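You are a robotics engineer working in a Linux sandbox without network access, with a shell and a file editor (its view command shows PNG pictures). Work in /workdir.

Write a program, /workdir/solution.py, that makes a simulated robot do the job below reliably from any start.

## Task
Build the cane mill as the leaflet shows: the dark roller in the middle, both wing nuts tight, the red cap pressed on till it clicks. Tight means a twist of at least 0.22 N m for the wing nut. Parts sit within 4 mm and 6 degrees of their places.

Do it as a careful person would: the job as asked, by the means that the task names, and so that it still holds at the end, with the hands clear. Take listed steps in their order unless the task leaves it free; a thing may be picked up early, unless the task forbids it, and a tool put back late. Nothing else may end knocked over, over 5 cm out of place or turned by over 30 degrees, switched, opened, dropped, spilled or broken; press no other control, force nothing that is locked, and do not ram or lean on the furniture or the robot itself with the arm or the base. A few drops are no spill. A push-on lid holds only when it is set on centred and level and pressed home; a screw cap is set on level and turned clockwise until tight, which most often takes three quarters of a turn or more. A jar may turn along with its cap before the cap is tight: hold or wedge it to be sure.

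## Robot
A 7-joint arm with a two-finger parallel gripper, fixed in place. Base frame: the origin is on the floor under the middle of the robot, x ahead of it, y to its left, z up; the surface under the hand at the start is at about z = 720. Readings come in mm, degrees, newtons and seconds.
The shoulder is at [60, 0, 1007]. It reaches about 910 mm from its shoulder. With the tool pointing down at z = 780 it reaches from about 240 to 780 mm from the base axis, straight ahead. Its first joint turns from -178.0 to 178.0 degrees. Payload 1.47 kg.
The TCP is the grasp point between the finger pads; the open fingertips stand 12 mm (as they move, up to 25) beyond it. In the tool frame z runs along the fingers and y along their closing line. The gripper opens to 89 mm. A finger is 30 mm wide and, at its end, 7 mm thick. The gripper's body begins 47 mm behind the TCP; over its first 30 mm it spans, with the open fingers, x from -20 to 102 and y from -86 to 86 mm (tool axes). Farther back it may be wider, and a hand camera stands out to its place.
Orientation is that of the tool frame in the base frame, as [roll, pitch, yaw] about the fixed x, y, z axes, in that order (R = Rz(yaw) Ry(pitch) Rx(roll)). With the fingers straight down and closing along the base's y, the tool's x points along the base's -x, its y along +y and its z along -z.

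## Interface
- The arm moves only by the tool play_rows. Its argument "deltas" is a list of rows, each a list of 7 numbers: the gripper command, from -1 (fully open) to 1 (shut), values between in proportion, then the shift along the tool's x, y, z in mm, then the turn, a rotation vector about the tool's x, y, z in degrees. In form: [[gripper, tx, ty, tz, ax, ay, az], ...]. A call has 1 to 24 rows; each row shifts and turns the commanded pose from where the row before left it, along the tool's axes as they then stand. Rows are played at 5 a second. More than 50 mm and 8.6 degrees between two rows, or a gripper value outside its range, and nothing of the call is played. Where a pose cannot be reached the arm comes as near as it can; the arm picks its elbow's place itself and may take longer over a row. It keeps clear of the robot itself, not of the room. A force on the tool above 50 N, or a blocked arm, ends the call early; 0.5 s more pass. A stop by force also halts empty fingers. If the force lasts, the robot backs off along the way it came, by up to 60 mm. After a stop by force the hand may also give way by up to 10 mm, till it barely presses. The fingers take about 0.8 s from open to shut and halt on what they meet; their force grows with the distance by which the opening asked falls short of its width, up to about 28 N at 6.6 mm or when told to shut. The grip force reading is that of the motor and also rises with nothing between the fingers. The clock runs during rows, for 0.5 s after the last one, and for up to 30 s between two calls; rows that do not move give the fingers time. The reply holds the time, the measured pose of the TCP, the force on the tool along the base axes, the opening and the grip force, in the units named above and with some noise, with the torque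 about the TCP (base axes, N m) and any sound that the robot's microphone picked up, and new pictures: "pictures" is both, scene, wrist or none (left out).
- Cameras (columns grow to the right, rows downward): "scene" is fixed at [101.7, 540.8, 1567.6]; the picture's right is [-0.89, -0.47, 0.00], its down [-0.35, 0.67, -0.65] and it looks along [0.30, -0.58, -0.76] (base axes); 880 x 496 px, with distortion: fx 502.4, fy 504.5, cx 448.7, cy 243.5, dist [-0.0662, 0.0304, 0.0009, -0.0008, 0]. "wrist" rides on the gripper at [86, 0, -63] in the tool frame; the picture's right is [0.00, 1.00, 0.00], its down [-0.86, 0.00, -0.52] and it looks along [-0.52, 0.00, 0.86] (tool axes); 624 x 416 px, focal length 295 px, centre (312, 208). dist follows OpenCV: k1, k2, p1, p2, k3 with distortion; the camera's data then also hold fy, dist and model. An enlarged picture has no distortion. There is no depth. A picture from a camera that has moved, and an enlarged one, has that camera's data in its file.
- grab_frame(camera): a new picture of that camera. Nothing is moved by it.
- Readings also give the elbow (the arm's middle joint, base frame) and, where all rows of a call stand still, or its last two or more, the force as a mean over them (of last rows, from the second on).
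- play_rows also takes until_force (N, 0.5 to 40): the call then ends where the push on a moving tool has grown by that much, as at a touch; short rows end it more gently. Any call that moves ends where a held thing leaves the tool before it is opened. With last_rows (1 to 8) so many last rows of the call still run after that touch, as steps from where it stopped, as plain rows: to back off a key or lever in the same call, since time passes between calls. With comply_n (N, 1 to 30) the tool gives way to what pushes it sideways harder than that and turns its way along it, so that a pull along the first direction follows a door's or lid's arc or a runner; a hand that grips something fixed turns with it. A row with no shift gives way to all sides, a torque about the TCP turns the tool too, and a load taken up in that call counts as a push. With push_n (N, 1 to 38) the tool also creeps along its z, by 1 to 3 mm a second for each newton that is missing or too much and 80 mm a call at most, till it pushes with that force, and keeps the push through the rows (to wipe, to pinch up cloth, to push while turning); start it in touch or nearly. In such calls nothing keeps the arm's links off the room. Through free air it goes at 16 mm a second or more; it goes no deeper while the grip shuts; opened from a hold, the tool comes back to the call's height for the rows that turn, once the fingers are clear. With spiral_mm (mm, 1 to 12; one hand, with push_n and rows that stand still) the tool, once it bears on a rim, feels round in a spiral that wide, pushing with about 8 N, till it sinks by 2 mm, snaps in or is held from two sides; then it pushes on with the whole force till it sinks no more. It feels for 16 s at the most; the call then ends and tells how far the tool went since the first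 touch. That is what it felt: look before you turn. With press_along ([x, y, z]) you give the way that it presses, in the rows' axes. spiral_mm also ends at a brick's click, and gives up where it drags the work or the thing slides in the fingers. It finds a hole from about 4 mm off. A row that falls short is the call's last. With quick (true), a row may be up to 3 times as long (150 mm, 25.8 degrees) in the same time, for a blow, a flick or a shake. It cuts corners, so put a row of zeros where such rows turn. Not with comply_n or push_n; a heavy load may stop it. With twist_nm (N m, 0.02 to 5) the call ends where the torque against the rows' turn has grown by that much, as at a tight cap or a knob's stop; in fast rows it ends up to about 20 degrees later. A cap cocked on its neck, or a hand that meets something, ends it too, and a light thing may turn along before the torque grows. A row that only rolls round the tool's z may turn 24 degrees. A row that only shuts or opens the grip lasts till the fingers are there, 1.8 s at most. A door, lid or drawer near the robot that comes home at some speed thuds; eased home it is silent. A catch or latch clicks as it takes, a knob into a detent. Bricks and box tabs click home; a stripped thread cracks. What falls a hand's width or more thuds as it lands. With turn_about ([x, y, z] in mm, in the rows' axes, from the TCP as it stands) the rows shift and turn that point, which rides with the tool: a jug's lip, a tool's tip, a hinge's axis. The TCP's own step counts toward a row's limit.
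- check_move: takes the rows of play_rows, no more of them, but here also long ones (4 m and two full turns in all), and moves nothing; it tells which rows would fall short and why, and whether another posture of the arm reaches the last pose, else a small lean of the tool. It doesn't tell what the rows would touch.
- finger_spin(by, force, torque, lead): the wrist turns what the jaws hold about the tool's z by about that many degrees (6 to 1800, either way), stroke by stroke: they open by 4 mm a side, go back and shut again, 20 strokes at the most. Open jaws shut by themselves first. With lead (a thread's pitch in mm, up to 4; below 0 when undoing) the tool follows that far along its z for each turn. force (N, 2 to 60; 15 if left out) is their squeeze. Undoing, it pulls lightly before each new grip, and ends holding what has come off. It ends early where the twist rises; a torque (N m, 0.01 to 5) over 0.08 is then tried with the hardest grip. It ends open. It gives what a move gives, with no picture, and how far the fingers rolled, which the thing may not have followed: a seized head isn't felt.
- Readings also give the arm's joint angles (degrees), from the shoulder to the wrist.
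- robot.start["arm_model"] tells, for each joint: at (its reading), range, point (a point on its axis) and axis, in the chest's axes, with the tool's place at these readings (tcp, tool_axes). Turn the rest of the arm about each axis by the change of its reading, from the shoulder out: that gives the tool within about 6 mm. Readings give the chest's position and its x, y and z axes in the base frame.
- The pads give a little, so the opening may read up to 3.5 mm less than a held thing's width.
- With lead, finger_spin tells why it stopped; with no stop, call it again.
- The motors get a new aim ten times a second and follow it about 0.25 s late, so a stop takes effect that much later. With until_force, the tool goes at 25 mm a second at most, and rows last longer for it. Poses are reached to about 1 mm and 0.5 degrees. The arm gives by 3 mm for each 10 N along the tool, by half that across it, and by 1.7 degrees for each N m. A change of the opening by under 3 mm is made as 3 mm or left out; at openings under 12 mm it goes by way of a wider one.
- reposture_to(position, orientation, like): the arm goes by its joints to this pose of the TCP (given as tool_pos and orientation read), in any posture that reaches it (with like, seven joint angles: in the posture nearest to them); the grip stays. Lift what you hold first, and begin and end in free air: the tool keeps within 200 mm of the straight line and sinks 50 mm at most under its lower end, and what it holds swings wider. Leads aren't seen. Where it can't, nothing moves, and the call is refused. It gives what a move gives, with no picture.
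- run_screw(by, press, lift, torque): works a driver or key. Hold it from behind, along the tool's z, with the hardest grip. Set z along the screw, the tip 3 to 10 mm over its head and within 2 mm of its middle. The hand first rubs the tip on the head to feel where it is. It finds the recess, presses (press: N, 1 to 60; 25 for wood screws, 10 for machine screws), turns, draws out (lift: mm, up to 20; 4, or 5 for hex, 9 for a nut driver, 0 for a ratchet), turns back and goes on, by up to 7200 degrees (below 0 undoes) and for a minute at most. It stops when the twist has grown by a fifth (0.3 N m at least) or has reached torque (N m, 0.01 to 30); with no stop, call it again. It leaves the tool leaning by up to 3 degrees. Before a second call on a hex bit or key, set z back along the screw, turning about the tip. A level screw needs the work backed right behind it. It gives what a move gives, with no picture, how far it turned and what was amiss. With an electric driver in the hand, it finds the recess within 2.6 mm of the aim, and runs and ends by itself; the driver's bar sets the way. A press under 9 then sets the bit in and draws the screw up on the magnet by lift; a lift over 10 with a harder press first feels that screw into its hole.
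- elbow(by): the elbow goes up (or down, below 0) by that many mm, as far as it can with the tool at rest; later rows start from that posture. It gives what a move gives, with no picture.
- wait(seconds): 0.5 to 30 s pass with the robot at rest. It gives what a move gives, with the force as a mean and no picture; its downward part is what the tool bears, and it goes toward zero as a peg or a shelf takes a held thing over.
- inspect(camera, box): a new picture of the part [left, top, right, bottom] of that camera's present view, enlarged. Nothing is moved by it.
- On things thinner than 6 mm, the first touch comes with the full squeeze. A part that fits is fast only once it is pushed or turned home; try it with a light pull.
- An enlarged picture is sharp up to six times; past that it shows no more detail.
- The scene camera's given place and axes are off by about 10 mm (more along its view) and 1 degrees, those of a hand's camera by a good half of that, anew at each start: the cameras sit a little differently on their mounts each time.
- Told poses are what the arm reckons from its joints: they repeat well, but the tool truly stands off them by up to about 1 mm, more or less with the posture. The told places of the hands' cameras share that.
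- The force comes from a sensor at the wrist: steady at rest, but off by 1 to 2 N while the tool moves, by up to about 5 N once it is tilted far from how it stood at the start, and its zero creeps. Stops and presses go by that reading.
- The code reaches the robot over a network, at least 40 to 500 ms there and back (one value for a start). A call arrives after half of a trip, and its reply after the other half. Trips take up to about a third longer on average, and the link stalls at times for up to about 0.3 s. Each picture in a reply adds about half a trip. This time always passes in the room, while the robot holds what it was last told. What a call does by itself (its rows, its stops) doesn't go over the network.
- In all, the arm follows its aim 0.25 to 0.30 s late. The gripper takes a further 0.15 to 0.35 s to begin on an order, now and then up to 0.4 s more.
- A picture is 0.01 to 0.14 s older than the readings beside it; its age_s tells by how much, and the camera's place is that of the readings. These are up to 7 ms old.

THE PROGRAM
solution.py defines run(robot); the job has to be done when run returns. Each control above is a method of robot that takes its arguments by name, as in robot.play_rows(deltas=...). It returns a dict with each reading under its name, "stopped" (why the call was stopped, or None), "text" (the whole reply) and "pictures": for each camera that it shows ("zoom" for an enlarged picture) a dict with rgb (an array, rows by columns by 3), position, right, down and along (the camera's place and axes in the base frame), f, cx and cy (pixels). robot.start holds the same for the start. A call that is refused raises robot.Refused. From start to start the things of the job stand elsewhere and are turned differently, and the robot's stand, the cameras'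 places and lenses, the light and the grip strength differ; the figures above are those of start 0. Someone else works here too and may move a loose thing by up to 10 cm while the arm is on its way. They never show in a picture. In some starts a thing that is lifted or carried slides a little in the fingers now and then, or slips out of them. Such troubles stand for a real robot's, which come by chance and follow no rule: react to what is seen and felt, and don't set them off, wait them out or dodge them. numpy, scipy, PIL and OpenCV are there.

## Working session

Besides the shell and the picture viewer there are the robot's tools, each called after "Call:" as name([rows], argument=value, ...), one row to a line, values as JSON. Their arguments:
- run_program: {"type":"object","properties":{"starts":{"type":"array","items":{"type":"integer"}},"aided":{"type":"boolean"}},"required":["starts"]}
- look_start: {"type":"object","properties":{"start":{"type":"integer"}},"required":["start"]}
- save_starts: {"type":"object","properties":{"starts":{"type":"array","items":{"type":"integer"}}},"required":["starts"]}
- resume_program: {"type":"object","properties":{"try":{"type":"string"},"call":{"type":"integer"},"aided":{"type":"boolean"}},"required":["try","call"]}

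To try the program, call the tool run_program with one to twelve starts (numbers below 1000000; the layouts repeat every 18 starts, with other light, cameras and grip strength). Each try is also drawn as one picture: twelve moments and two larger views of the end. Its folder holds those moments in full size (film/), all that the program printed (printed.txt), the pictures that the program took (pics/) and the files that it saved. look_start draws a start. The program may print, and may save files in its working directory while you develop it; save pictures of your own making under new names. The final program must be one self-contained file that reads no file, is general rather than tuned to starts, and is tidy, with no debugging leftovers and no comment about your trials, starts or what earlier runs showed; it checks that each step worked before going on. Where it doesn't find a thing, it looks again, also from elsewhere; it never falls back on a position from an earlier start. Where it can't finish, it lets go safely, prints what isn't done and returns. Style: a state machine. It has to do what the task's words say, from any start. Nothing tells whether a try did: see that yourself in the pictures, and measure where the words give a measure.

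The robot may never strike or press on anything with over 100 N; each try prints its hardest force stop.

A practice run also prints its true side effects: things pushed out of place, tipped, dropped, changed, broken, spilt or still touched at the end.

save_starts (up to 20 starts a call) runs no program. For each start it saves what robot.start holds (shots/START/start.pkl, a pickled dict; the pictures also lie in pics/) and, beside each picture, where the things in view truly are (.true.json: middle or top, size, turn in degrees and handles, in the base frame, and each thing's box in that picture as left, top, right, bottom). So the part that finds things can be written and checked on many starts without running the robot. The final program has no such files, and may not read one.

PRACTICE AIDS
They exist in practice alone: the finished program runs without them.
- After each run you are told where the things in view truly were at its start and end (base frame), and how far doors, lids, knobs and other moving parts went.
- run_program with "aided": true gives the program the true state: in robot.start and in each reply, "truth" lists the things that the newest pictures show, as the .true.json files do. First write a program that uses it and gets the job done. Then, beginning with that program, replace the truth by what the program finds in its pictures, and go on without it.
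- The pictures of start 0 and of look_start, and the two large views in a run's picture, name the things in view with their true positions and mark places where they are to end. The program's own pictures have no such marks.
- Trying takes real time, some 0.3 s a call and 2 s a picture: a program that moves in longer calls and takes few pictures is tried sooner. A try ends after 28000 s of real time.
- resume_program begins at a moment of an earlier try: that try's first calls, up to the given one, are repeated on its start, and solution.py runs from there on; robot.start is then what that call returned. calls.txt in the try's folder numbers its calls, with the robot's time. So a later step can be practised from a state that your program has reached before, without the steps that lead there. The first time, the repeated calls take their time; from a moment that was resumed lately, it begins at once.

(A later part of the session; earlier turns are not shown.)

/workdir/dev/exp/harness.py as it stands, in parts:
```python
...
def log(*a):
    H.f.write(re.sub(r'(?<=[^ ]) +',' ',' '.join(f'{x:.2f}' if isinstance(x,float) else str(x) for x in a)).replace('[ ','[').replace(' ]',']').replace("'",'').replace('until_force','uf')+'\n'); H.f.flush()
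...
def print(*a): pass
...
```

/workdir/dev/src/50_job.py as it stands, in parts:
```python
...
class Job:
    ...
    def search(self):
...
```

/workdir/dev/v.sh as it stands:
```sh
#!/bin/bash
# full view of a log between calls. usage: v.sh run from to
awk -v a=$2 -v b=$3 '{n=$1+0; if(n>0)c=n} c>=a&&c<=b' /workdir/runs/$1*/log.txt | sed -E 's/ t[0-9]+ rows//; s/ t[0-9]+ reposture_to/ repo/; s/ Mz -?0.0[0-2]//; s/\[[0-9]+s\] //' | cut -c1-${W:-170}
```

```bash
cd /workdir/dev; W=210 ./v.sh 038_start79 556 664 | grep -vE "review|3r z0 ->" | cut -c1-210
```

```text
  557 10r z-179 -> part [-94.1 112.6 203.5] yaw 12.5 tilt 146.4 F [0.1 -0.4 0.5] Mz 0.07 w 0.00 @7: the held thing left the tool
557 TROUBLE in pick: the way up was stopped (stopped in row 7: the held thing left the tool; the commanded pose is now the measured one)
557 RECOVER left upper bush
  558 4r z0 -> part [-94.2 112.4 203.9] yaw 12.5 tilt 146.3 e[0. -0.2 0.4] F [0.3 -0.3 0.2] Mz 0.06 w 0.00 
  560 6r z-63 -> at [428.3 134.4 1029.9] e[-0.3 -0. -0.4] F [0.1 -0.1 -0.1] Mz 0.04 w 28.10 
560 SEARCH left upper bush
  562 repo -> at [363.6 234.1 993.5] F [0.6 -0.2 -0.2] Mz 0.03 w 88.80 
  565 repo -> at [452.5 135.6 993.5] F [0.3 -0.2 -0.3] Mz 0.03 w 88.80 
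  568 repo -> at [443.3 4.2 993.3] F [0.3 0.3 0.1] Mz 0.04 w 88.80 
  found [bush [402.6 166.1 731.5]@180 s0.82] missing [] leads []
570 CHOOSE left upper bush
  plan bush [402.6 166.1 731.5]@180 build=False g1 hc4.1 c9.5 lean 57/33 spin -19/0 to [409.3 349.3 750.3]
570 LOCATE left upper bush
  571 repo -> at [390.3 231.3 993.4] F [-0.2 -0.1 0.2] Mz 0.03 w 88.80 
  574 repo -> at [391.8 156.2 998.9] F [0.5 -0.1 -0.1] Mz 0.08 w 88.80 
  575 7r z84 -> at [392.1 155.9 844.9] e[-0.2 -0.1 -0.6] F [0.7 -0.2 0.3] w 88.80 
  576 fit bush s 0.73 d(tool) [0.1 0.1 0.2] rot [-0.2 0.1 0.3]
  576 fit bush s 0.75 d(tool) [-0.1 -0. 0.6] rot [-2.5 2.1 0.7]
  576 fit bush s 0.64 d(tool) [-1.2 -1.2 5.] rot [-1.6 2.9 0.1]
  576 fit bush s 0.53 d(tool) [-0.6 -0.9 4.1] rot [0.4 4.5 -3.4]
  576 fit bush s 0.74 d(tool) [0.1 0.2 0.1] rot [-0. -0. 0.]
576 PICK left upper bush
  578 1r z0 -> at [392.1 156. 845.] e[-0.5 0.1 -0.4] F [0.4 0. 0.5] Mz 0.08 w 36.60 
  579 13r z49 {uf: 8} -> at [391.7 156. 755.4] e[-0.9 0.1 0.] F [0. 0.1 0.4] Mz 0.04 w 36.60 
  581 10r z-138 -> part [-126.9 145.9 276.3] yaw 44.3 tilt 179.9 e[0.2 -0.1 -0.1] F [0.5 0.3 -0.4] Mz 0.06 w 21.80 
581 SET_DOWN left upper bush
582 reposture_to REFUSED it found no way there; nothing moved
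  583 16r z54 -> part [-122.1 272.8 267.2] yaw 57.4 tilt 112.8 e[4.2 -53.4 1.6] F [0. -0.3 -1.4] w 21.80 out of reach, approached as far as the arm can: row 11 (row 11: joint 5, 6 at its end (1 is at the should
584 play_rows REFUSED row 1 steps farther than a row can; nothing moved
584 TROUBLE in set_down: play_rows was refused: row 1 steps farther than a row can; nothing moved
584 RECOVER left upper bush
  585 4r z0 -> part [-122. 272.7 266.9] yaw 57.6 tilt 112.8 e[0.1 -0.1 -0.3] F [0. -0.2 -1.3] w 21.80 
585 LAY_DOWN left upper bush
  586 1r z0 {uf: 10} -> part [-122. 272.7 266.9] yaw 57.6 tilt 112.8 e[0.1 -0.1 -0.3] F [0.1 -0.3 -1.3] w 21.80 
587 reposture_to REFUSED it found no way there; nothing moved
  588 4r z2 -> part [-132.7 289.8 265.7] yaw 59.9 tilt 112.9 e[10.6 -19.2 -1.5] F [0. -0.1 -1.5] w 21.80 out of reach, approached as far as the arm can: row 2 (row 2: joint 5, 6 at its end (1 is at the shoulder
  589 24r z117 {uf: 4} -> part [-133.1 290.4 146.3] yaw 59.9 tilt 112.9 e[-0.4 0.6 0.3] F [0.4 -0.3 -1.2] w 21.50 
  590 24r z117 {uf: 4} -> part [-132.6 290.3 26.6] yaw 59.9 tilt 112.9 e[0.1 0.4 0.3] F [0.4 -0.6 -0.9] w 21.50 
  591 9r z44 {uf: 4} -> part [-132.9 290.2 22.9] yaw 59.9 tilt 112.9 F [0. -0.5 -1.1] w 21.50 @3: touch
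  593 10r z-224 -> at [355.2 269.6 1002.3] e[-0.1 -0.2 0.2] F [0.4 -0.1 -0.6] w 28.10 
593 SEARCH left upper bush
  595 repo -> at [273.8 363.3 993.6] F [0.3 0.4 0.1] w 88.80 
  598 repo -> at [449.2 357.9 992.6] F [0. -0.7 -0.8] w 88.80 
  601 repo -> at [439.8 182.9 992.9] F [0.2 -0.1 0.] Mz 0.04 w 88.80 
  found [bush [392.4 318.4 733.4]@70 s0.90] missing [] leads []
603 CHOOSE left upper bush
  plan bush [392.4 318.4 733.4]@70 build=False g0 hc1.6 c5.8 lean 60/10 spin -7/0 to [401.5 341.5 748.8]
603 LOCATE left upper bush
  604 repo -> at [448.2 284. 993.4] F [0.1 0. -0.3] w 88.80 
  607 repo -> at [386.6 308. 1000.4] F [0.5 0.3 0.5] Mz 0.06 w 88.80 
  608 7r z80 -> at [386.6 308.7 841.7] e[0.4 0.4 0.2] F [0.6 -0.1 0.] Mz 0.08 w 88.80 
  609 fit bush s 0.72 d(tool) [-0.4 0.4 -0.2] rot [-0.5 -1.5 0.7]
  609 fit bush s 0.83 d(tool) [0.4 -0.3 0.8] rot [-1.4 2.3 -1.7]
  609 fit bush s 0.83 d(tool) [-0.8 0.8 6.5] rot [-1.8 2.4 -2.]
  609 fit bush s 0.56 d(tool) [-1.3 1.6 9.1] rot [-1. 3.4 -0.6]
  609 fit bush s 0.80 d(tool) [0. 0. 0.] rot [0. -0. -0.]
609 PICK left upper bush
  611 1r z0 -> at [386.4 308.4 840.8] e[0.6 0. -0.4] F [0.1 0. 0.1] Mz 0.05 w 47.70 
  612 13r z45 {uf: 8} -> at [386.2 308.7 751.2] e[0.4 0.3 -0.] F [-0.1 -0.1 0.5] Mz 0.03 w 47.70 
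  614 10r z-126 -> part [-130.8 305.5 264.] yaw -130.5 tilt 70.0 e[0.9 -0.4 0.7] F [0.4 0. -0.6] Mz 0.07 w 29.60 
614 SET_DOWN left upper bush
615 reposture_to REFUSED it found no way there; nothing moved
  616 13r z19 -> part [-137.9 311.4 253.4] yaw -135.0 tilt 0.1 e[0.2 -0.4 0.1] F [-0.3 -0.3 -0.9] w 29.60 
  617 9r z216 -> part [-137.3 311.4 34.2] yaw -135.0 tilt 0.1 e[0.8 -0.4 0.1] F [0.1 -0.1 -1.4] w 29.60 
  618 fit bush s 0.86 d(tool) [0.4 -0.2 -1.3] rot [0. 0.8 0.1]
  619 1r z27 -> part [-137.9 311.7 8.2] yaw -135.2 tilt 0.1 e[0.1 -0.1 0.2] F [-0.1 0. -1.3] w 29.60 
  620 9r z11 {uf: 3} -> part [-137.2 311.7 1.] yaw -135.2 tilt 0.1 F [0. 0. -0.3] w 29.60 @6: touch
  622 10r z-248 -> at [401.8 341.7 1000.6] e[-0.2 -0.3 0.9] F [-0.2 -0.2 -0.3] w 38.50 
622 CHOOSE left upper bush
  plan bush [393.1 332.2 731.5]@0 build=True g0 hc0.0 c0.5 lean 0/0 spin -0/-21 to [530.4 71.4 878.4]
622 LOCATE left upper bush
  624 repo -> at [360.8 389. 993.2] F [-0.1 -0.1 -0.2] Mz 0.03 w 88.40 
  627 repo -> at [393.5 332.4 997.2] F [0. 0. -0.4] w 88.40 
  628 7r z156 -> at [393.5 332. 840.7] e[0.4 -0.2 -0.2] F [0.4 0. -0.6] w 88.40 
  629 fit bush s 0.82 d(tool) [0.8 -0.4 0.3] rot [-0.1 -0. 0.3]
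  629 fit bush s 0.84 d(tool) [0. 0. 0.] rot [-0. -0. 0.]
629 PICK left upper bush
  631 1r z0 -> at [394.1 332.7 840.9] e[0.5 -0.3 0.2] F [0.2 -0.1 -0.2] w 48.50 
  632 13r z90 {uf: 8} -> at [393.9 333.3 750.5] e[0.4 0.2 -0.2] F [0.1 0.2 -0.2] w 48.50 
  634 10r z-253 -> part [-136.4 312.3 253.8] yaw -135.4 tilt 0.1 e[0.7 -0.1 0.4] F [0.2 -0.2 -1.2] w 29.60 
634 SEAT left upper bush
  635 repo -> part [-3.1 71.5 254.1] yaw -149.0 tilt 0.3 F [1. -2.3 0.] w 0.00 heard: thud, thud, thud | stopped: the held thing left the tool
635 TROUBLE in seat: a move over the table was stopped (the held thing left the tool; the commanded pose is now the measured one)
635 RECOVER left upper bush
  636 4r z0 -> part [-4.9 76. 254.1] yaw -148.6 tilt 0.4 e[-1.7 4.5 0.] F [0.1 -0.2 -0.2] w 0.00 
638 SEARCH left upper bush
  640 repo -> at [418.6 203.9 993.6] F [0.2 0.2 0.3] w 88.80 
  643 repo -> at [583.1 108.6 993.7] F [-0.1 -0.1 -0.4] w 88.80 
  646 repo -> at [468.8 -44.6 992.8] F [0. -0.1 0.3] w 88.80 
  found [bush [415.6 97.8 738.3]@7 s0.63] missing [bush] leads [array([671., 166., 732.]), array([636., 264., 723.]), array([692., 172., 723.])]
648 SEARCH left upper bush
  650 repo -> at [557.4 266. 993.4] F [0.1 -0.2 0.4] Mz 0.04 w 88.80 
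  653 repo -> at [623.1 153. 992.9] F [0.1 0.1 -0.4] w 88.80 
  656 repo -> at [624.2 22.8 993.4] F [0.2 -0.3 0.2] Mz 0.05 w 88.80 
  found [bush [640.8 264.1 733.3]@71 s0.77] missing [] leads []
658 CHOOSE left upper bush
  plan bush [415.6 97.8 738.3]@7 build=True g0 hc1.8 c3.6 lean 7/0 spin -93/-21 to [530.4 71.4 882.9]
658 LOCATE left upper bush
  659 repo -> at [447.6 42.2 993.5] F [0.5 0. -0.4] Mz 0.04 w 88.80 
  662 repo -> at [415.3 100.3 1000.2] F [-0.1 -0.3 -0.4] w 88.80 
  663 7r z147 -> at [415.9 100.8 852.3] e[0.3 0.2 0.3] F [0.4 0.1 -0.8] w 88.80 
  664 fit bush s 0.35 d(tool) [0.5 -5.7 1.7] rot [-8.6 6.4 24.6]
  664 fit bush s 0.39 d(tool) [-0.7 0.7 1.1] rot [-0.3 -1.5 1.4]
  664 fit bush s 0.35 d(tool) [0.1 0.4 0.7] rot [-1.3 -0.9 -0.1]
  664 fit bush s 0.33 d(tool) [0.4 0.7 1.5] rot [1.3 2.5 0.7]
  664 fit bush s 0.44 d(tool) [0.3 0.2 -0.] rot [0. 0. 0.]
664 TROUBLE in locate: the bush is not where it was
Traceback (most recent call last):
 File "solution.py", line 2321, in g
 try: r=f(s)
 ~^^^
 File "solution.py", line 1964, in locate
 change = self.refit(part, [views[1], arm.look_at(corners)])
 File "solution.py", line 2270, in g
 return m(s,*a,**k)
 File "solution.py", line 1830, in refit
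 raise Trouble(f"the {thing.kind.name} is not where it was")
<run_path>.Trouble: the bush is not where it was

During handling of the above exception, another exception occurred:

Traceback (most recent call last):
 File "solution.py", line 2345, in run
 else: j.run(State.CHOOSE if d else State.SURVEY)
 ~~~~~^^^^^^^^^^^^^^^^^^^^^^^^^^^^^^^^^^^^^
 File "solution.py", line 1659, in run
 state = getattr(self, state.name.lower())()
 File "solution.py", line 2324, in g
 if len(s.troubles)>=MAX_TROUBLE: raise SystemError(str(e))
 ^^^^^^^^^^^^^^^^^^^^^^^^^
SystemError: the bush is not where it was
```

```bash
cd /workdir/dev; cat > drops_stat.py <<'EOF'
import glob,re,sys
tot=0
for d in sorted(glob.glob('/workdir/runs/0*_start*')):
    n=int(d.split('/')[-1][:3])
    if n<int(sys.argv[1]): continue
    try: L=open(d+'/log.txt').read().split('\n')
    except: continue
    if len(L)<600: continue
    kind='';picks=0;drops=[];slides=[];t0=0;state='';t=0;carry=0;held=False;last=0
    for l in L:
        m=re.match(r'\s+plan ([a-z ]+) \[',l)
        if m: kind=m.group(1)
        m=re.match(r'\d+ \[\d+s\] (\w+)',l)
        if m:
            state=m.group(1)
            if state=='PICK': picks+=1
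        m=re.match(r'\s+(\d+) t(\d+) (\w+)',l)
        if m:
            last=t; t=int(m.group(2))
            if ' part [' in l and not held: t0=t
            held=' part [' in l
            if 'left the tool' in l:
                z=re.search(r'part \[(.*?)\]',l); drops.append(f"{kind}/{state[:4]}/{m.group(3)[:4]}/z{z.group(1).split()[-1] if z else '?'}/+{t-t0}s")
        m=re.match(r'\s+\d+ fit \w+ s [\d.]+ d\(tool\) \[(.*?)\]',l)
        if m and state in('SEAT','SET_DOWN') and held:
            v=[float(x) for x in m.group(1).split()]
            if abs(v[2])>2.5: slides.append(f'{kind[:6]}{v[2]:.0f}')
    print(d.split('/')[-1],'picks',picks,drops,slides)
EOF
python drops_stat.py 15
```

```text
023_start6 picks 20 ['bush/PICK/rows/z73.8/+0s', 'wing nut/SEAT/repo/z253.3/+2s'] ['strain5']
026_start20 picks 23 ['pale roller/PICK/rows/z192.7/+0s'] []
026_start21 picks 26 ['bush/PRES/rows/z?/+25s', 'bush/PRES/rows/z?/+34s'] []
026_start22 picks 30 ['gear/PICK/rows/z155.7/+0s'] ['bush3', 'dark r6']
026_start33 picks 31 ['bush/PRES/rows/z?/+32s'] []
027_start38 picks 34 ['bush/PICK/rows/z211.4/+0s', 'bush/SEAT/repo/z226.2/+2s', 'pillar/PICK/rows/z100.5/+0s'] ['strain3', 'pale r3', 'wing n3', 'gear3']
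027_start45 picks 27 ['dark roller/SET_/rows/z92.7/+6s'] []
027_start47 picks 28 [] []
027_start51 picks 30 [] []
027_start52 picks 25 ['bush/PRES/rows/z?/+24s'] []
027_start53 picks 31 ['dark roller/SET_/rows/z219.4/+4s', 'pillar/PICK/rows/z202.1/+0s', 'wing nut/PICK/rows/z110.5/+0s'] ['dark r7']
028_start62 picks 30 ['bush/PRES/rows/z?/+33s', 'pillar/SEAT/repo/z254.8/+2s', 'wing nut/SET_/rows/z264.1/+5s', 'wing nut/PICK/rows/z211.7/+0s', 'gear/PICK/rows/z254./+0s'] []
028_start66 picks 26 ['wing nut/PICK/rows/z?/+50s'] []
029_start72 picks 28 ['bush/PICK/rows/z63.5/+0s', 'gear/PICK/rows/z80.6/+0s'] []
029_start73 picks 24 [] []
029_start75 picks 24 ['bush/PRES/rows/z?/+37s'] []
029_start76 picks 22 [] []
029_start77 picks 34 ['bush/PICK/rows/z164.6/+0s', 'wing nut/PICK/rows/z118.9/+0s', 'wing nut/SEAT/repo/z253.7/+3s', 'crank/SEAT/repo/z254.4/+2s'] ['head b5', 'wing n3']
038_start79 picks 20 ['pale roller/SET_/rows/z148.9/+3s', 'bush/SEAT/repo/z255.2/+2s', 'bush/SEAT/repo/z253.7/+2s', 'bush/PICK/rows/z203.5/+0s', 'bush/SEAT/repo/z254.1/+2s'] []
038_start80 picks 26 [] []
038_start82 picks 24 ['bush/TWIS/rows/z?/+38s', 'head beam/PICK/rows/z81.4/+0s', 'red cap/PICK/rows/z223.9/+0s'] []
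038_start85 picks 25 ['wing nut/SEAT/repo/z252.4/+2s'] ['pale r6', 'head b4', 'bush6', 'wing n-3']
038_start86 picks 25 [] ['wing n3']
```

```bash
cd /workdir/dev; W=190 ./v.sh 038_start81 58 135 | grep -vE "3r z0 -> at|repo -> at" | cut -c1-190; ls ../runs/038_start81 | tr '\n' ' '; grep -h "plan strainer" ../runs/0[23]*/log.txt | sort | uniq -c | sort -rn | awk '{$1="";print}' | grep -v "g0 hc0.0 c[0-3]" | head -20
```

```text
  60 2r z-60 -> at [456.7 106.5 980.3] e[-0.3 -0.3 0.3] F [-0.3 -0.1 -0.5] w 88.90 
  found 22 min 0.76 missing [] leads []
  he [-0. -4.5 6.8] mill [480.1 119. 720.] -0.02
60 CHOOSE strainer
  plan strainer [374.9 131.5 743.6]@0 build=False g1 hc2.9 c4.1 lean 10/10 spin 16/3 to [303.4 -374.5 765.2]
60 LOCATE strainer
  63 review wing0.74 bush0.82 moved []
  65 6r z110 -> at [371. 130.5 859.5] e[-0.4 -0.5 -0.3] F [0.4 -0.3 -0.7] w 88.90 
  66 fit strainer s 0.86 d(tool) [-0.9 -0.1 -0.1] rot [0.1 0. 0.]
  66 fit strainer s 0.93 d(tool) [0. -0. -0.] rot [0. 0. 0.]
66 PICK strainer
  68 1r z0 -> at [371.1 130.5 859.6] e[0.5 -0.2 0.] F [0. -0.3 -0.2] w 60.80 
  69 13r z89 {uf: 8} -> at [370.9 130.2 770.] e[0.3 -0.5 0.4] F [0.1 0. -0.2] w 60.80 
  71 9r z-218 -> part [-106.5 11.8 224.9] yaw -83.1 tilt 0.2 e[-0.1 -0.3 -0.1] F [-0.2 -0.2 -0.8] w 44.50 
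71 SET_DOWN strainer
  72 repo -> part [-174.8 -495.6 225.3] yaw -149.8 tilt 0.1 F [-0.1 -0.1 -0.8] w 44.50 
  73 9r z197 -> part [-174.6 -497.3 24.9] yaw -149.8 tilt 0.1 e[0.2 -0.8 0.1] F [0. -0.4 -0.8] w 44.50 
  74 fit strainer s 0.94 d(tool) [0. 0.6 -0.7] rot [0. -0.3 0.]
  75 1r z18 -> part [-175. -497.1 8.3] yaw -149.8 tilt 0.0 e[-0.3 -0.6 0.3] F [0.2 -0.3 -1.] w 44.50 
  76 10r z11 {uf: 3} -> part [-174.7 -496.6 0.4] yaw -149.8 tilt 0.0 F [0.1 -0.3 -0.1] w 44.50 @7: touch
  78 9r z-203 -> at [303. -374.7 971.4] e[-0.5 -0. 0.2] F [-0.1 -0.1 -0.5] w 52.40 
78 CHOOSE strainer
  plan strainer [305.2 -377.5 739.]@0 build=True g0 hc0.0 c0.4 lean 0/0 spin -87/-72 to [430.6 119.1 786.3]
78 LOCATE strainer
  82 review stra0.22 red_0.73 gear0.81 moved [(strainer, array([305.2, -377.5, 739.]))]
82 SEARCH strainer
  92 review red_0.75 gear0.79 gear0.83 moved []
  found [strainer [316.5 -397.6 722.]@90 s0.76] missing [] leads []
92 CHOOSE strainer
  plan strainer [316.5 -397.6 722.]@90 build=False g1 hc5.3 c5.3 lean 0/0 spin 4/3 to [299.6 -367.9 744.7]
92 LOCATE strainer
  95 review stra0.66 gear0.76 gear0.84 moved []
  97 7r z134 -> at [311.7 -388. 834.3] e[0.6 -0. -0.4] F [-0. -1. -0.9] w 88.50 
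  98 fit strainer s 0.63 d(tool) [-0.7 0.1 0.3] rot [0.2 0.3 -0.5]
  98 fit strainer s 0.66 d(tool) [-0.8 0. 0.6] rot [0.6 2.3 -0.2]
  98 fit strainer s 0.74 d(tool) [-4.5 -0.9 4.4] rot [2.1 2.8 1.2]
  98 fit strainer s 0.75 d(tool) [-8.3 -2. 8.4] rot [1.9 3. 1.3]
  98 fit strainer s 0.69 d(tool) [0. -0. -0.] rot [-0. 0. -0.]
98 PICK strainer
  100 1r z0 -> at [309.4 -387.1 834.6] e[-0. 0.3 0.4] F [-0.2 -0.5 -0.6] w 61.60 
  101 13r z90 {uf: 8} -> at [309.6 -387.9 744.6] e[0.2 -0.4 0.4] F [-0.1 -0.3 -0.4] w 61.60 
103 TROUBLE in pick: the strainer is not between the fingers
103 RECOVER strainer
  104 9r z-226 -> at [309.7 -387.6 971.1] e[0.3 -0.1 0.3] F [-0.2 -0.5 -0.5] w 60.80 
104 SEARCH strainer
  114 review gear0.81 gear0.85 moved []
  found [strainer [235.9 -407.4 722.]@90 s0.78] missing [] leads []
114 CHOOSE strainer
  plan strainer [235.9 -407.4 722.]@90 build=False g1 hc5.3 c8.3 lean 0/0 spin -8/3 to [299.6 -367.9 744.7]
114 LOCATE strainer
  117 review stra0.78 gear0.81 moved []
  119 7r z134 -> at [230.4 -398. 835.2] e[0.1 -0.1 0.5] F [-0.4 -0.6 -0.6] w 88.90 
  120 fit strainer s 0.61 d(tool) [-0.6 -0.2 0.1] rot [-0.1 0.1 0.2]
  120 fit strainer s 0.75 d(tool) [-0.6 -0.3 0.5] rot [-1.5 2.4 -1.5]
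  120 fit strainer s 0.75 d(tool) [-4.5 1.3 4.5] rot [-2.2 3.4 -2.]
  120 fit strainer s 0.67 d(tool) [-7.4 2.4 7.6] rot [-1.2 3.1 -1.9]
  120 fit strainer s 0.73 d(tool) [0.2 0.1 -0.] rot [-0. -0. -0.2]
120 PICK strainer
  122 1r z1 -> at [231.1 -396. 834.2] e[0.2 0.1 0.6] F [-0.4 -0.4 0.1] w 60.80 
  123 13r z90 {uf: 8} -> at [230.8 -396.1 743.7] e[-0. -0.1 0.1] F [-0.3 -0.3 -0.2] w 60.80 
  125 9r z-227 -> part [-233.2 -542.6 231.4] yaw -148.3 tilt 93.2 e[0.4 -0.3 1.2] F [-0.3 -0.4 -1.] w 44.50 
125 SET_DOWN strainer
  126 repo -> part [-169.2 -515.5 227.2] yaw -149.6 tilt 90.2 F [-0.2 -0.4 -0.3] w 28.10 heard: thud | stopped: the held thing left the tool
126 TROUBLE in set_down: a move over the table was stopped (the held thing left the tool; the commanded pose is now the measured one)
126 RECOVER strainer
  127 4r z0 -> part [-169.3 -515.6 227.2] yaw -149.6 tilt 90.2 e[-0.1 -0.1 0.] F [-0.2 -0.4 -0.4] w 0.00 
129 SEARCH strainer
calls.txt film film.png log.txt ov_0066_strainer.jpg ov_0074_strainer.jpg ov_0098_strainer.jpg ov_0120_strainer.jpg ov_0145_strainer.jpg ov_0153_strainer.jpg ov_0173_strainer.jpg ov_0195_strainer.jpg ov_0203_strainer.jpg ov_0223_strainer.jpg ov_0231_strainer.jpg ov_0251_strainer.jpg ov_0273_strainer.jpg pics printed.txt search114.pkl search139.pkl search167.pkl search189.pkl search217.pkl search245.pkl search267.pkl search92.pkl snap_114.pkl snap_139.pkl snap_167.pkl snap_189.pkl snap_217.pkl snap_245.pkl snap_267.pkl snap_274.pkl snap_60.pkl snap_78.pkl snap_92.pkl solution.py stops.txt sweep1.pkl  plan strainer [452.2 -154. 739.]@0 build=True g0 hc2.4 c4.6 lean 0/0 spin 77/76 to [580.1 -130.1 792.3]
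 plan strainer [374.9 131.5 743.6]@0 build=False g1 hc2.9 c4.1 lean 10/10 spin 16/3 to [303.4 -374.5 765.2]
 plan strainer [374.5 132.6 743.6]@0 build=False g1 hc2.9 c4.1 lean 10/10 spin 16/3 to [303.4 -374.5 765.2]
 plan strainer [361. -98.7 738.5]@2 build=True g0 hc2.4 c3.5 lean 2/0 spin 62/79 to [480.5 -80.4 792.3]
 plan strainer [316.5 -397.6 722.]@90 build=False g1 hc5.3 c5.3 lean 0/0 spin 4/3 to [299.6 -367.9 744.7]
 plan strainer [310.9 -368.8 722.]@90 build=False g1 hc5.3 c5.9 lean 0/0 spin 38/-131 to [307.9 -366.8 744.7]
 plan strainer [308.8 -391.3 722.]@90 build=False g1 hc5.3 c5.9 lean 0/0 spin 12/-131 to [307.9 -366.8 744.7]
 plan strainer [306.6 -378.4 722.]@90 build=False g1 hc5.3 c8.9 lean 0/0 spin 45/-131 to [307.9 -366.8 744.7]
 plan strainer [305.5 -377.4 722.1]@84 build=False gROUGH39 hc4.2 c4.2 lean 15/15 spin -43/-43 to [292.3 -374.1 749.6]
 plan strainer [305.5 -376.4 722.]@90 build=False g1 hc5.3 c5.9 lean 0/0 spin 47/-131 to [307.9 -366.8 744.7]
 plan strainer [305.5 -376.3 722.]@90 build=False g1 hc5.3 c5.9 lean 0/0 spin 47/-131 to [307.9 -366.8 744.7]
 plan strainer [235.9 -407.4 722.]@90 build=False g1 hc5.3 c8.3 lean 0/0 spin -8/3 to [299.6 -367.9 744.7]
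```

View /workdir/runs/038_start81/film.png

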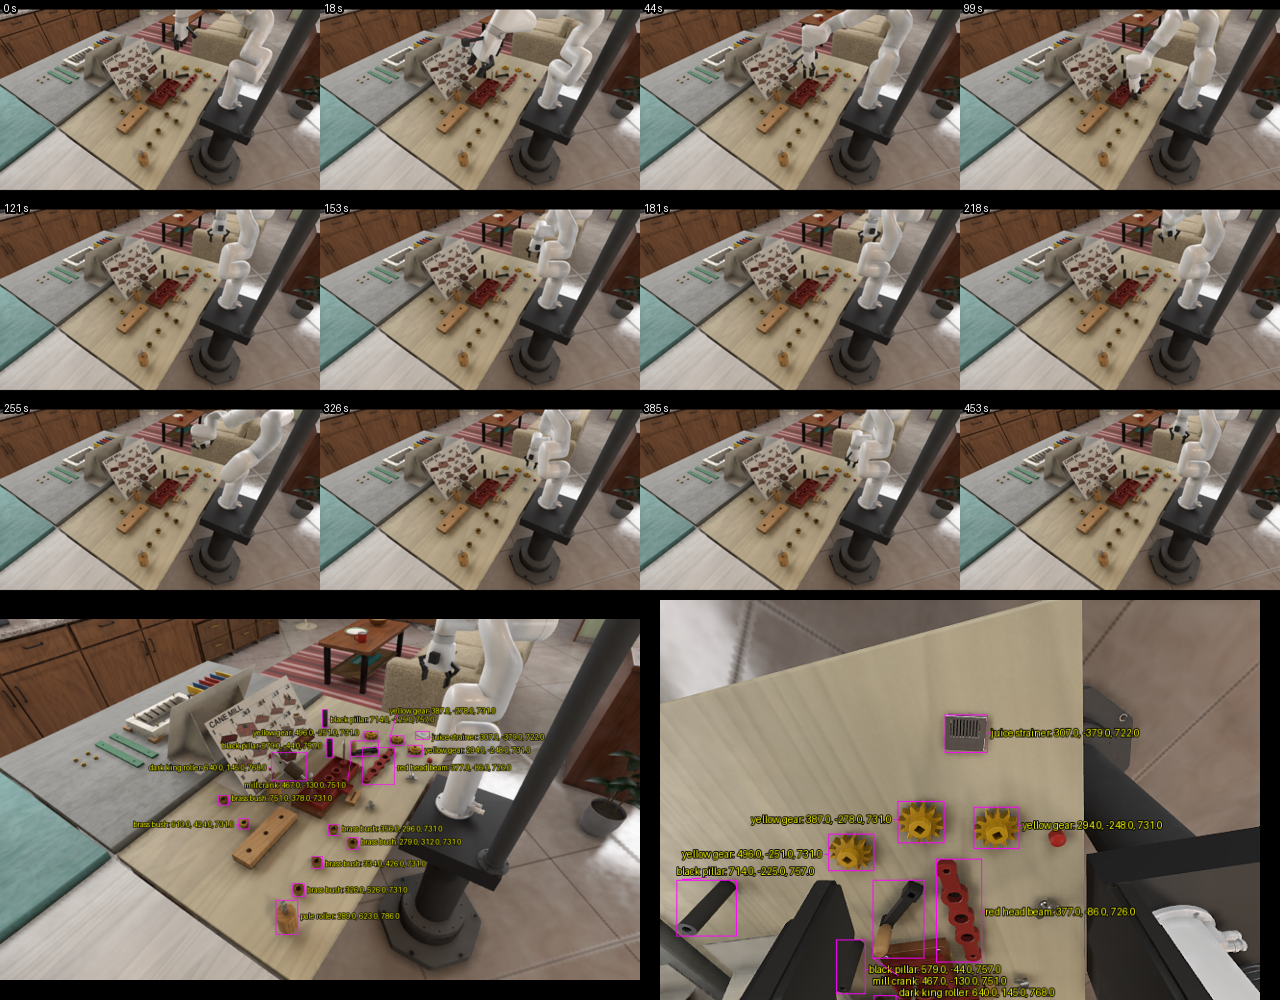

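```bash
cd /workdir/dev; W=170 ./v.sh 038_start81 139 274 | grep -E "plan|part|uf|TROUBLE|found|w [0-9]\.|w 0" | cut -c1-170 | head -50; cat src/20_shapes.py | sed -n 1,100p; cat lib.py | head -40
```

```text
  found [strainer [308.8 -391.3 722.]@90 s0.77] missing [] leads []
  plan strainer [308.8 -391.3 722.]@90 build=False g1 hc5.3 c5.9 lean 0/0 spin 12/-131 to [307.9 -366.8 744.7]
  148 13r z90 {uf: 8} -> at [313.2 -401.6 744.3] e[0.7 0.1 -0.1] F [-0.5 -0.4 -0.1] w 60.80 
  150 9r z-225 -> part [-178.1 -492.6 228.] yaw -159.4 tilt 90.1 e[-0.3 -0.1 0.9] F [-0.5 -0.5 -0.8] w 44.50 
  151 repo -> part [-179.9 -515.4 226.8] yaw -14.9 tilt 89.9 F [-0.4 -0.5 -0.6] w 44.50 
  152 9r z205 -> part [-180. -514.8 21.8] yaw -14.9 tilt 89.9 e[-0.3 0.2 -0.2] F [-0.5 -0.6 -1.] w 44.50 
  154 1r z14 -> part [-179.6 -515.5 9.9] yaw -14.9 tilt 89.8 e[-0. -0.6 0.] F [-0.5 -0.2 -0.6] w 44.50 
  155 9r z11 {uf: 3} -> part [-179.2 -515.3 3.4] yaw -14.9 tilt 89.8 F [-0.5 -0.4 0.3] w 44.50 @6: touch
  found [strainer [305.5 -377.4 722.1]@84 s0.78] missing [] leads []
  plan strainer [305.5 -377.4 722.1]@84 build=False gROUGH39 hc4.2 c4.2 lean 15/15 spin -43/-43 to [292.3 -374.1 749.6]
  176 19r z85 {uf: 6} -> at [290. -374.6 749.4] e[-0.3 -0.3 -0.2] F [-0.8 -0.4 -0.1] w 44.10 
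  177 3r z0 -> at [290.9 -374.6 751.8] e[0.6 -0.3 2.2] F [-1. 0.3 3.7] Mz 0.03 w 0.00 
178 TROUBLE in grab: the strainer did not come out
  found [strainer [310.9 -368.8 722.]@90 s0.79] missing [] leads []
  plan strainer [310.9 -368.8 722.]@90 build=False g1 hc5.3 c5.9 lean 0/0 spin 38/-131 to [307.9 -366.8 744.7]
  198 13r z90 {uf: 8} -> at [310.5 -379.2 744.4] e[0.5 0.4 -0.2] F [-0.6 -0.7 0.2] w 60.80 
  200 9r z-225 -> part [-167.6 -468.3 227.2] yaw 175.3 tilt 90.2 e[-0.3 1. 0.1] F [-0.5 -0.7 -0.6] w 44.50 
  201 repo -> part [-179.3 -513.6 226.7] yaw -15.1 tilt 89.8 F [-0.7 -0.7 -0.4] w 44.50 
  202 9r z205 -> part [-179.8 -513.5 21.5] yaw -15.2 tilt 89.8 e[-0.1 0.8 -0.5] F [-0.5 -0.7 -0.8] w 44.50 
  204 1r z14 -> part [-179.6 -514.1 9.9] yaw -14.9 tilt 90.0 e[0.2 0.8 -0.] F [-0.5 -0.4 -0.4] w 44.50 
  205 9r z11 {uf: 3} -> part [-179.2 -514.3 3.7] yaw -14.9 tilt 90.1 F [-0.6 -0.6 0.] w 44.50 @5: touch
  found [strainer [305.5 -376.4 722.]@90 s0.80] missing [] leads []
  plan strainer [305.5 -376.4 722.]@90 build=False g1 hc5.3 c5.9 lean 0/0 spin 47/-131 to [307.9 -366.8 744.7]
  226 13r z90 {uf: 8} -> at [302.8 -385.7 744.2] e[0.4 0.4 -0.2] F [-0.5 -0.6 0.2] w 60.40 
  228 9r z-226 -> part [-169.4 -477.4 227.6] yaw 165.1 tilt 88.2 e[0.3 0.4 0.1] F [-0.6 -0.6 -0.4] w 44.50 
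  229 repo -> part [-178.9 -513.5 226.8] yaw -14.9 tilt 89.8 F [-0.4 -0.5 -0.4] w 44.50 
  230 9r z205 -> part [-179.6 -513.5 22.1] yaw -15.0 tilt 89.8 e[-0. 0.7 0.] F [-0.4 -0.5 -0.9] w 44.50 
  232 1r z13 -> part [-179.5 -514.5 10.3] yaw -15.2 tilt 90.1 e[0.4 0.4 0.3] F [-0.5 -0.5 -0.4] w 44.50 
  233 10r z11 {uf: 3} -> part [-179.6 -514.2 4.1] yaw -15.2 tilt 90.1 F [-0.4 -0.6 0.5] w 44.50 @5: touch
  found [strainer [305.5 -376.3 722.]@90 s0.80] missing [] leads []
  plan strainer [305.5 -376.3 722.]@90 build=False g1 hc5.3 c5.9 lean 0/0 spin 47/-131 to [307.9 -366.8 744.7]
  254 13r z90 {uf: 8} -> at [302.4 -385.7 744.2] e[0.4 0.4 -0.3] F [-0.6 -0.7 -0.1] w 60.80 
  255 3r z0 -> at [302.1 -387. 748.6] e[0.1 -0.9 4.1] F [-1.8 -0.3 6.5] Mz 0.04 w 0.00 
256 TROUBLE in pick: the strainer is not between the fingers
  found [strainer [306.6 -378.4 722.]@90 s0.77] missing [] leads []
  plan strainer [306.6 -378.4 722.]@90 build=False g1 hc5.3 c8.9 lean 0/0 spin 45/-131 to [307.9 -366.8 744.7]
274 TROUBLE in choose: the strainer cannot be taken
 self.plan, self.building = self.world.plan_for(self.step, self.mill.pose @ self.step.place)
 File "solution.py", line 1605, in plan_for
 if len(s.troubles)>=MAX_TROUBLE: raise SystemError(str(e))
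# --------------------------------------------------------------------------------------
# The kit, the hand and what else stands on the table
# --------------------------------------------------------------------------------------

TABLE = 720.0
SOCKET_PITCH, STUD_Y, SLOT_X = 51.0, 106.0, -49.5
FLOOR, BOSS = 25.7, 44.2        # the levels of the base's tray and of the bosses in it
RACK_HOLES = (-78.0, 0.0, 78.0)
SIDES = (1, -1)


def base_shape():
    """x points away from the spout, y along the row of sockets."""
    solids = [box(-62, 62, -150, 150, 0, 12.5, "plate"), box(-52, 52, -130, 130, 12.5, FLOOR, "red"),
              box(47, 52, -130, 130, FLOOR, 40.7, "red"), box(-87, -52, -22, 22, 22.7, FLOOR, "red")]
    solids += [disc(18, FLOOR, BOSS, "red", bore=11, y=k * SOCKET_PITCH) for k in (-1, 0, 1)]
    for s in SIDES:
        solids += [box(-52, 47, s * 125, s * 130, FLOOR, 40.7, "red"),
                   box(-52, -47, s * 28, s * 125, FLOOR, 40.7, "red"),
                   box(-87, -57.9, s * 18, s * 22, FLOOR, 34.7, "red"),
                   box(SLOT_X - 8.4, SLOT_X + 8.4, s * 22.8, s * 28, FLOOR, 46.7, "red"),
                   box(SLOT_X - 8.4, SLOT_X - 2.6, s * 18, s * 22.8, FLOOR, 46.7, "red"),
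                   box(SLOT_X + 2.6, SLOT_X + 8.4, s * 18, s * 22.8, FLOOR, 46.7, "red"),
                   disc(14, FLOOR, BOSS, "red", y=s * STUD_Y), disc(4, BOSS, 142.7, "steel", y=s * STUD_Y)]
    return Shape(solids)


def roller_shape(paint, square_top, pin_top=None):
    solids = [disc(24, 22, 82, paint), disc(7, 0, 22, "steel"), disc(7, 82, 107, "steel"),
              Solid(square(9.6), 107, square_top, "steel")]
    return Shape(solids + ([disc(3.4, square_top, pin_top, "steel")] if pin_top else []), 1.5)


def beam_shape():
    return Shape([disc(21, 0, 12, "red", bore=11, x=k * SOCKET_PITCH) for k in (-1, 0, 1)]
                 + [disc(15, 0, 12, "red", bore=4.5, x=s * STUD_Y) for s in SIDES]
                 + [box(s * a, s * b, -13.7, 13.7, 0, 12, "red")
                    for s in SIDES for a, b in ((15, 36), (66, 100))])


def gear_shape():
    tooth = [(18.9, -3.5), (25, -2.7), (28.7, -1.2), (28.7, 1.2), (25, 2.7), (18.9, 3.5)]
    return Shape([Solid(circle(19.9), 0, 11.6, "yellow", square(10.2)),
                  Solid(circle(13.4), 11.6, 22, "yellow", square(10.2))]
                 + [Solid(tooth, 0, 11.6, "yellow", frame=pose(yaw=30 * k)) for k in range(12)], 1.5)


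def nut_shape():
    wing = [(7, 2.6), (16.6, 7.8), (21.6, 17), (21, 22), (18.7, 24.3), (12.4, 24.2), (7, 12.4)]
    return Shape([disc(9.3, 0, 12.8, "steel", bore=4.2)]
                 + [Solid(wing, -2.5, 2.5, "steel", frame=pose(yaw=a) @ pose(R=turn(X * 90)))
                    for a in (0, 180)], 1.0)


BASE, BEAM, GEAR, NUT = base_shape(), beam_shape(), gear_shape(), nut_shape()
KING, PALE = roller_shape("dark", 145, 156), roller_shape("wood", 132)
SHAFTS = {roller: Shape(roller.solids[2:], 0.7) for roller in (KING, PALE)}
BUSH = Shape([disc(15.9, 14.4, 23, "brass", bore=7.9), disc(10.2, 0, 14.4, "brass", bore=7.3)], 1.2)
PILLAR = Shape([disc(12.4, 0, 75, "black", bore=5.0)], 1.5)
CAP = Shape([disc(10.3, 0, 10, "red", bore=3.4), disc(10.3, 10, 12.5, "red")], 1.0)
STRAINER = Shape([box(-22.5, 22.5, -1.95, 1.95, 0, 38, "steel")], 1.0)
CRANK = Shape([Solid(square(24), 0, 16, "black", square(10.2)), box(12, 82, -8.6, 8.6, 7, 15, "black"),
               disc(11, 0, 16, "black", x=88), disc(10.8, 16, 60, "wood", x=88)], 1.5)
HOLDER = Shape([Solid(rect(-32, 32, -18, 18), 0, 16.3, "wood", rect(-24, 24, -3, 3))])
RACK = Shape([Solid(rect(-35, 35, y - 39 + 2 * (y < 0), y + 39 - 2 * (y > 0)), 0, 28, "wood",
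                    circle(7.2, 0, y)) for y in RACK_HOLES], 3.0)
LEAFLET = Shape([Solid(rect(0, 302, -208, 208), -3, 0, "paper", frame=pose((0, 0, 8), turn(Y * -60)))], 6.0)
ROBOT_COLUMN = Shape([disc(70, 500, 1090, "paper", x=60)], 10.0)

NOMINAL_HAND_EYE = pose((86.0, 0.0, -63.7), turn((0, -31.14, 0)) @ turn((0, 0, 90)))


def fingertip(opening):
    """How far the fingertips stand beyond the TCP."""
    return float(np.sqrt(55.0 ** 2 - (opening / 2 - 9.0) ** 2) - 29.9)


@functools.lru_cache(maxsize=64)
def finger_shape(opening, grown=0.0):
    """Both fingers, in the tool's frame."""
    tip, inner = fingertip(opening), opening / 2
    return Shape([solid for s in SIDES for solid in (
        box(-15 - grown, 15 + grown, s * (inner - grown), s * (inner + 7 + grown),
            tip - 40, tip + grown, "black"),
        box(-9 - grown, 9 + grown, s * (inner + 4), s * (inner + 14 + grown),
            tip - 45, tip - 6, "black"),
        box(-15 - grown, 15 + grown, s * (inner + 2), s * (inner + 36), tip - 70, tip - 38, "black"))])


@functools.lru_cache(maxsize=64)
def hand_shape(opening):
    """The hand behind the fingers: knuckles, palm, body and camera."""
    inner = opening / 2
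    knuckles = [box(-8, 8, s * (inner + 2), s * max(inner + 42, 56), -100, fingertip(opening) - 60, "black")
                for s in SIDES]
    return Shape(knuckles + [box(*limits, "black") for limits in (
        (-20, 20, -50, 50, -80, -47), (-38, 38, -50, 50, -160, -80), (-52, -27, -17, 17, -120, -80),
        (72, 106, -16, 16, -85, -50), (30, 85, -8, 8, -115, -70))], 4.0)


import sys; sys.path.insert(0,'/workdir/dev')
import tk,pickle,json,time,glob,os; G=tk.load(50); globals().update(G)
np.set_printoptions(precision=1,suppress=True,linewidth=170)
KINDS={k.name:k for k in (MILL,SHEET,*LOOSE_KINDS)}
def unpack(L,he):
    out=[]
    for d in L:
        C=d['tool']@NOMINAL_HAND_EYE
        out.append(View(dict(rgb=cv2.imdecode(d['rgb'],1),f=d['f'],cx=d['centre'][0]+.5,cy=d['centre'][1]+.5,position=C[:3,3],right=C[:3,0],down=C[:3,1],along=C[:3,2]),he,d['opening']))
    return out
def world_of(d):
    w=World(Kinematics(d['start'])); w.things=[Thing(KINDS[n],T,b) for n,T,b in d['things']]; w.table=d['table']; return w
def load(f): return pickle.load(open(glob.glob('/workdir/runs/'+f)[0],'rb'))
def pic_view(run,call,he,opening):
    d=glob.glob(f'/workdir/runs/{run}*')[0]
    call-=sum(1 for l in open(d+'/log.txt') if 'REFUSED' in l and int(l.split()[0])<call)
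    calls=[int(l.split()[0]) for l in open(d+'/calls.txt') if l.split() and l.split()[0].isdigit() and l.split()[3] in('inspect','grab_frame')]
    files=sorted((f for f in glob.glob(d+'/pics/*.png') if int(os.path.basename(f).split('_')[0])>0),key=lambda f:int(os.path.basename(f).split('_')[0]))
    assert len(calls)==len(files),(len(calls),len(files))
    f=files[calls.index(call)]; j=json.load(open(f[:-3]+'json')); j['rgb']=cv2.imread(f)[...,::-1].copy()
    return View(j,he,opening)
def snap_before(run,call):
    d=glob.glob(f'/workdir/runs/{run}*')[0]
    n=max(n for n in (int(os.path.basename(f)[5:-4]) for f in glob.glob(d+'/snap_*.pkl')) if n<=call)
    return pickle.load(open(f'{d}/snap_{n}.pkl','rb'))
def fake_job(d):
    j=Job.__new__(Job); j.world=world_of(d); j.mill=j.world.all(MILL)[0]; j.hue=d['hue']; j.steps=leaflet_steps(); j.built=[j.world.things[i] for i in d['built']]; return j
def draw(view,shape,T,others=(),name='/tmp/o.jpg'):
    im=view.rgb.copy(); p,_=view.outline(shape,T,others,most=3000)
    for u in view.project(apply(T,p)): cv2.circle(im,(int(u[0]*16),int(u[1]*16)),9,(0,255,0),-1,cv2.LINE_AA,4)
    cv2.imwrite(name,im[...,::-1])
```

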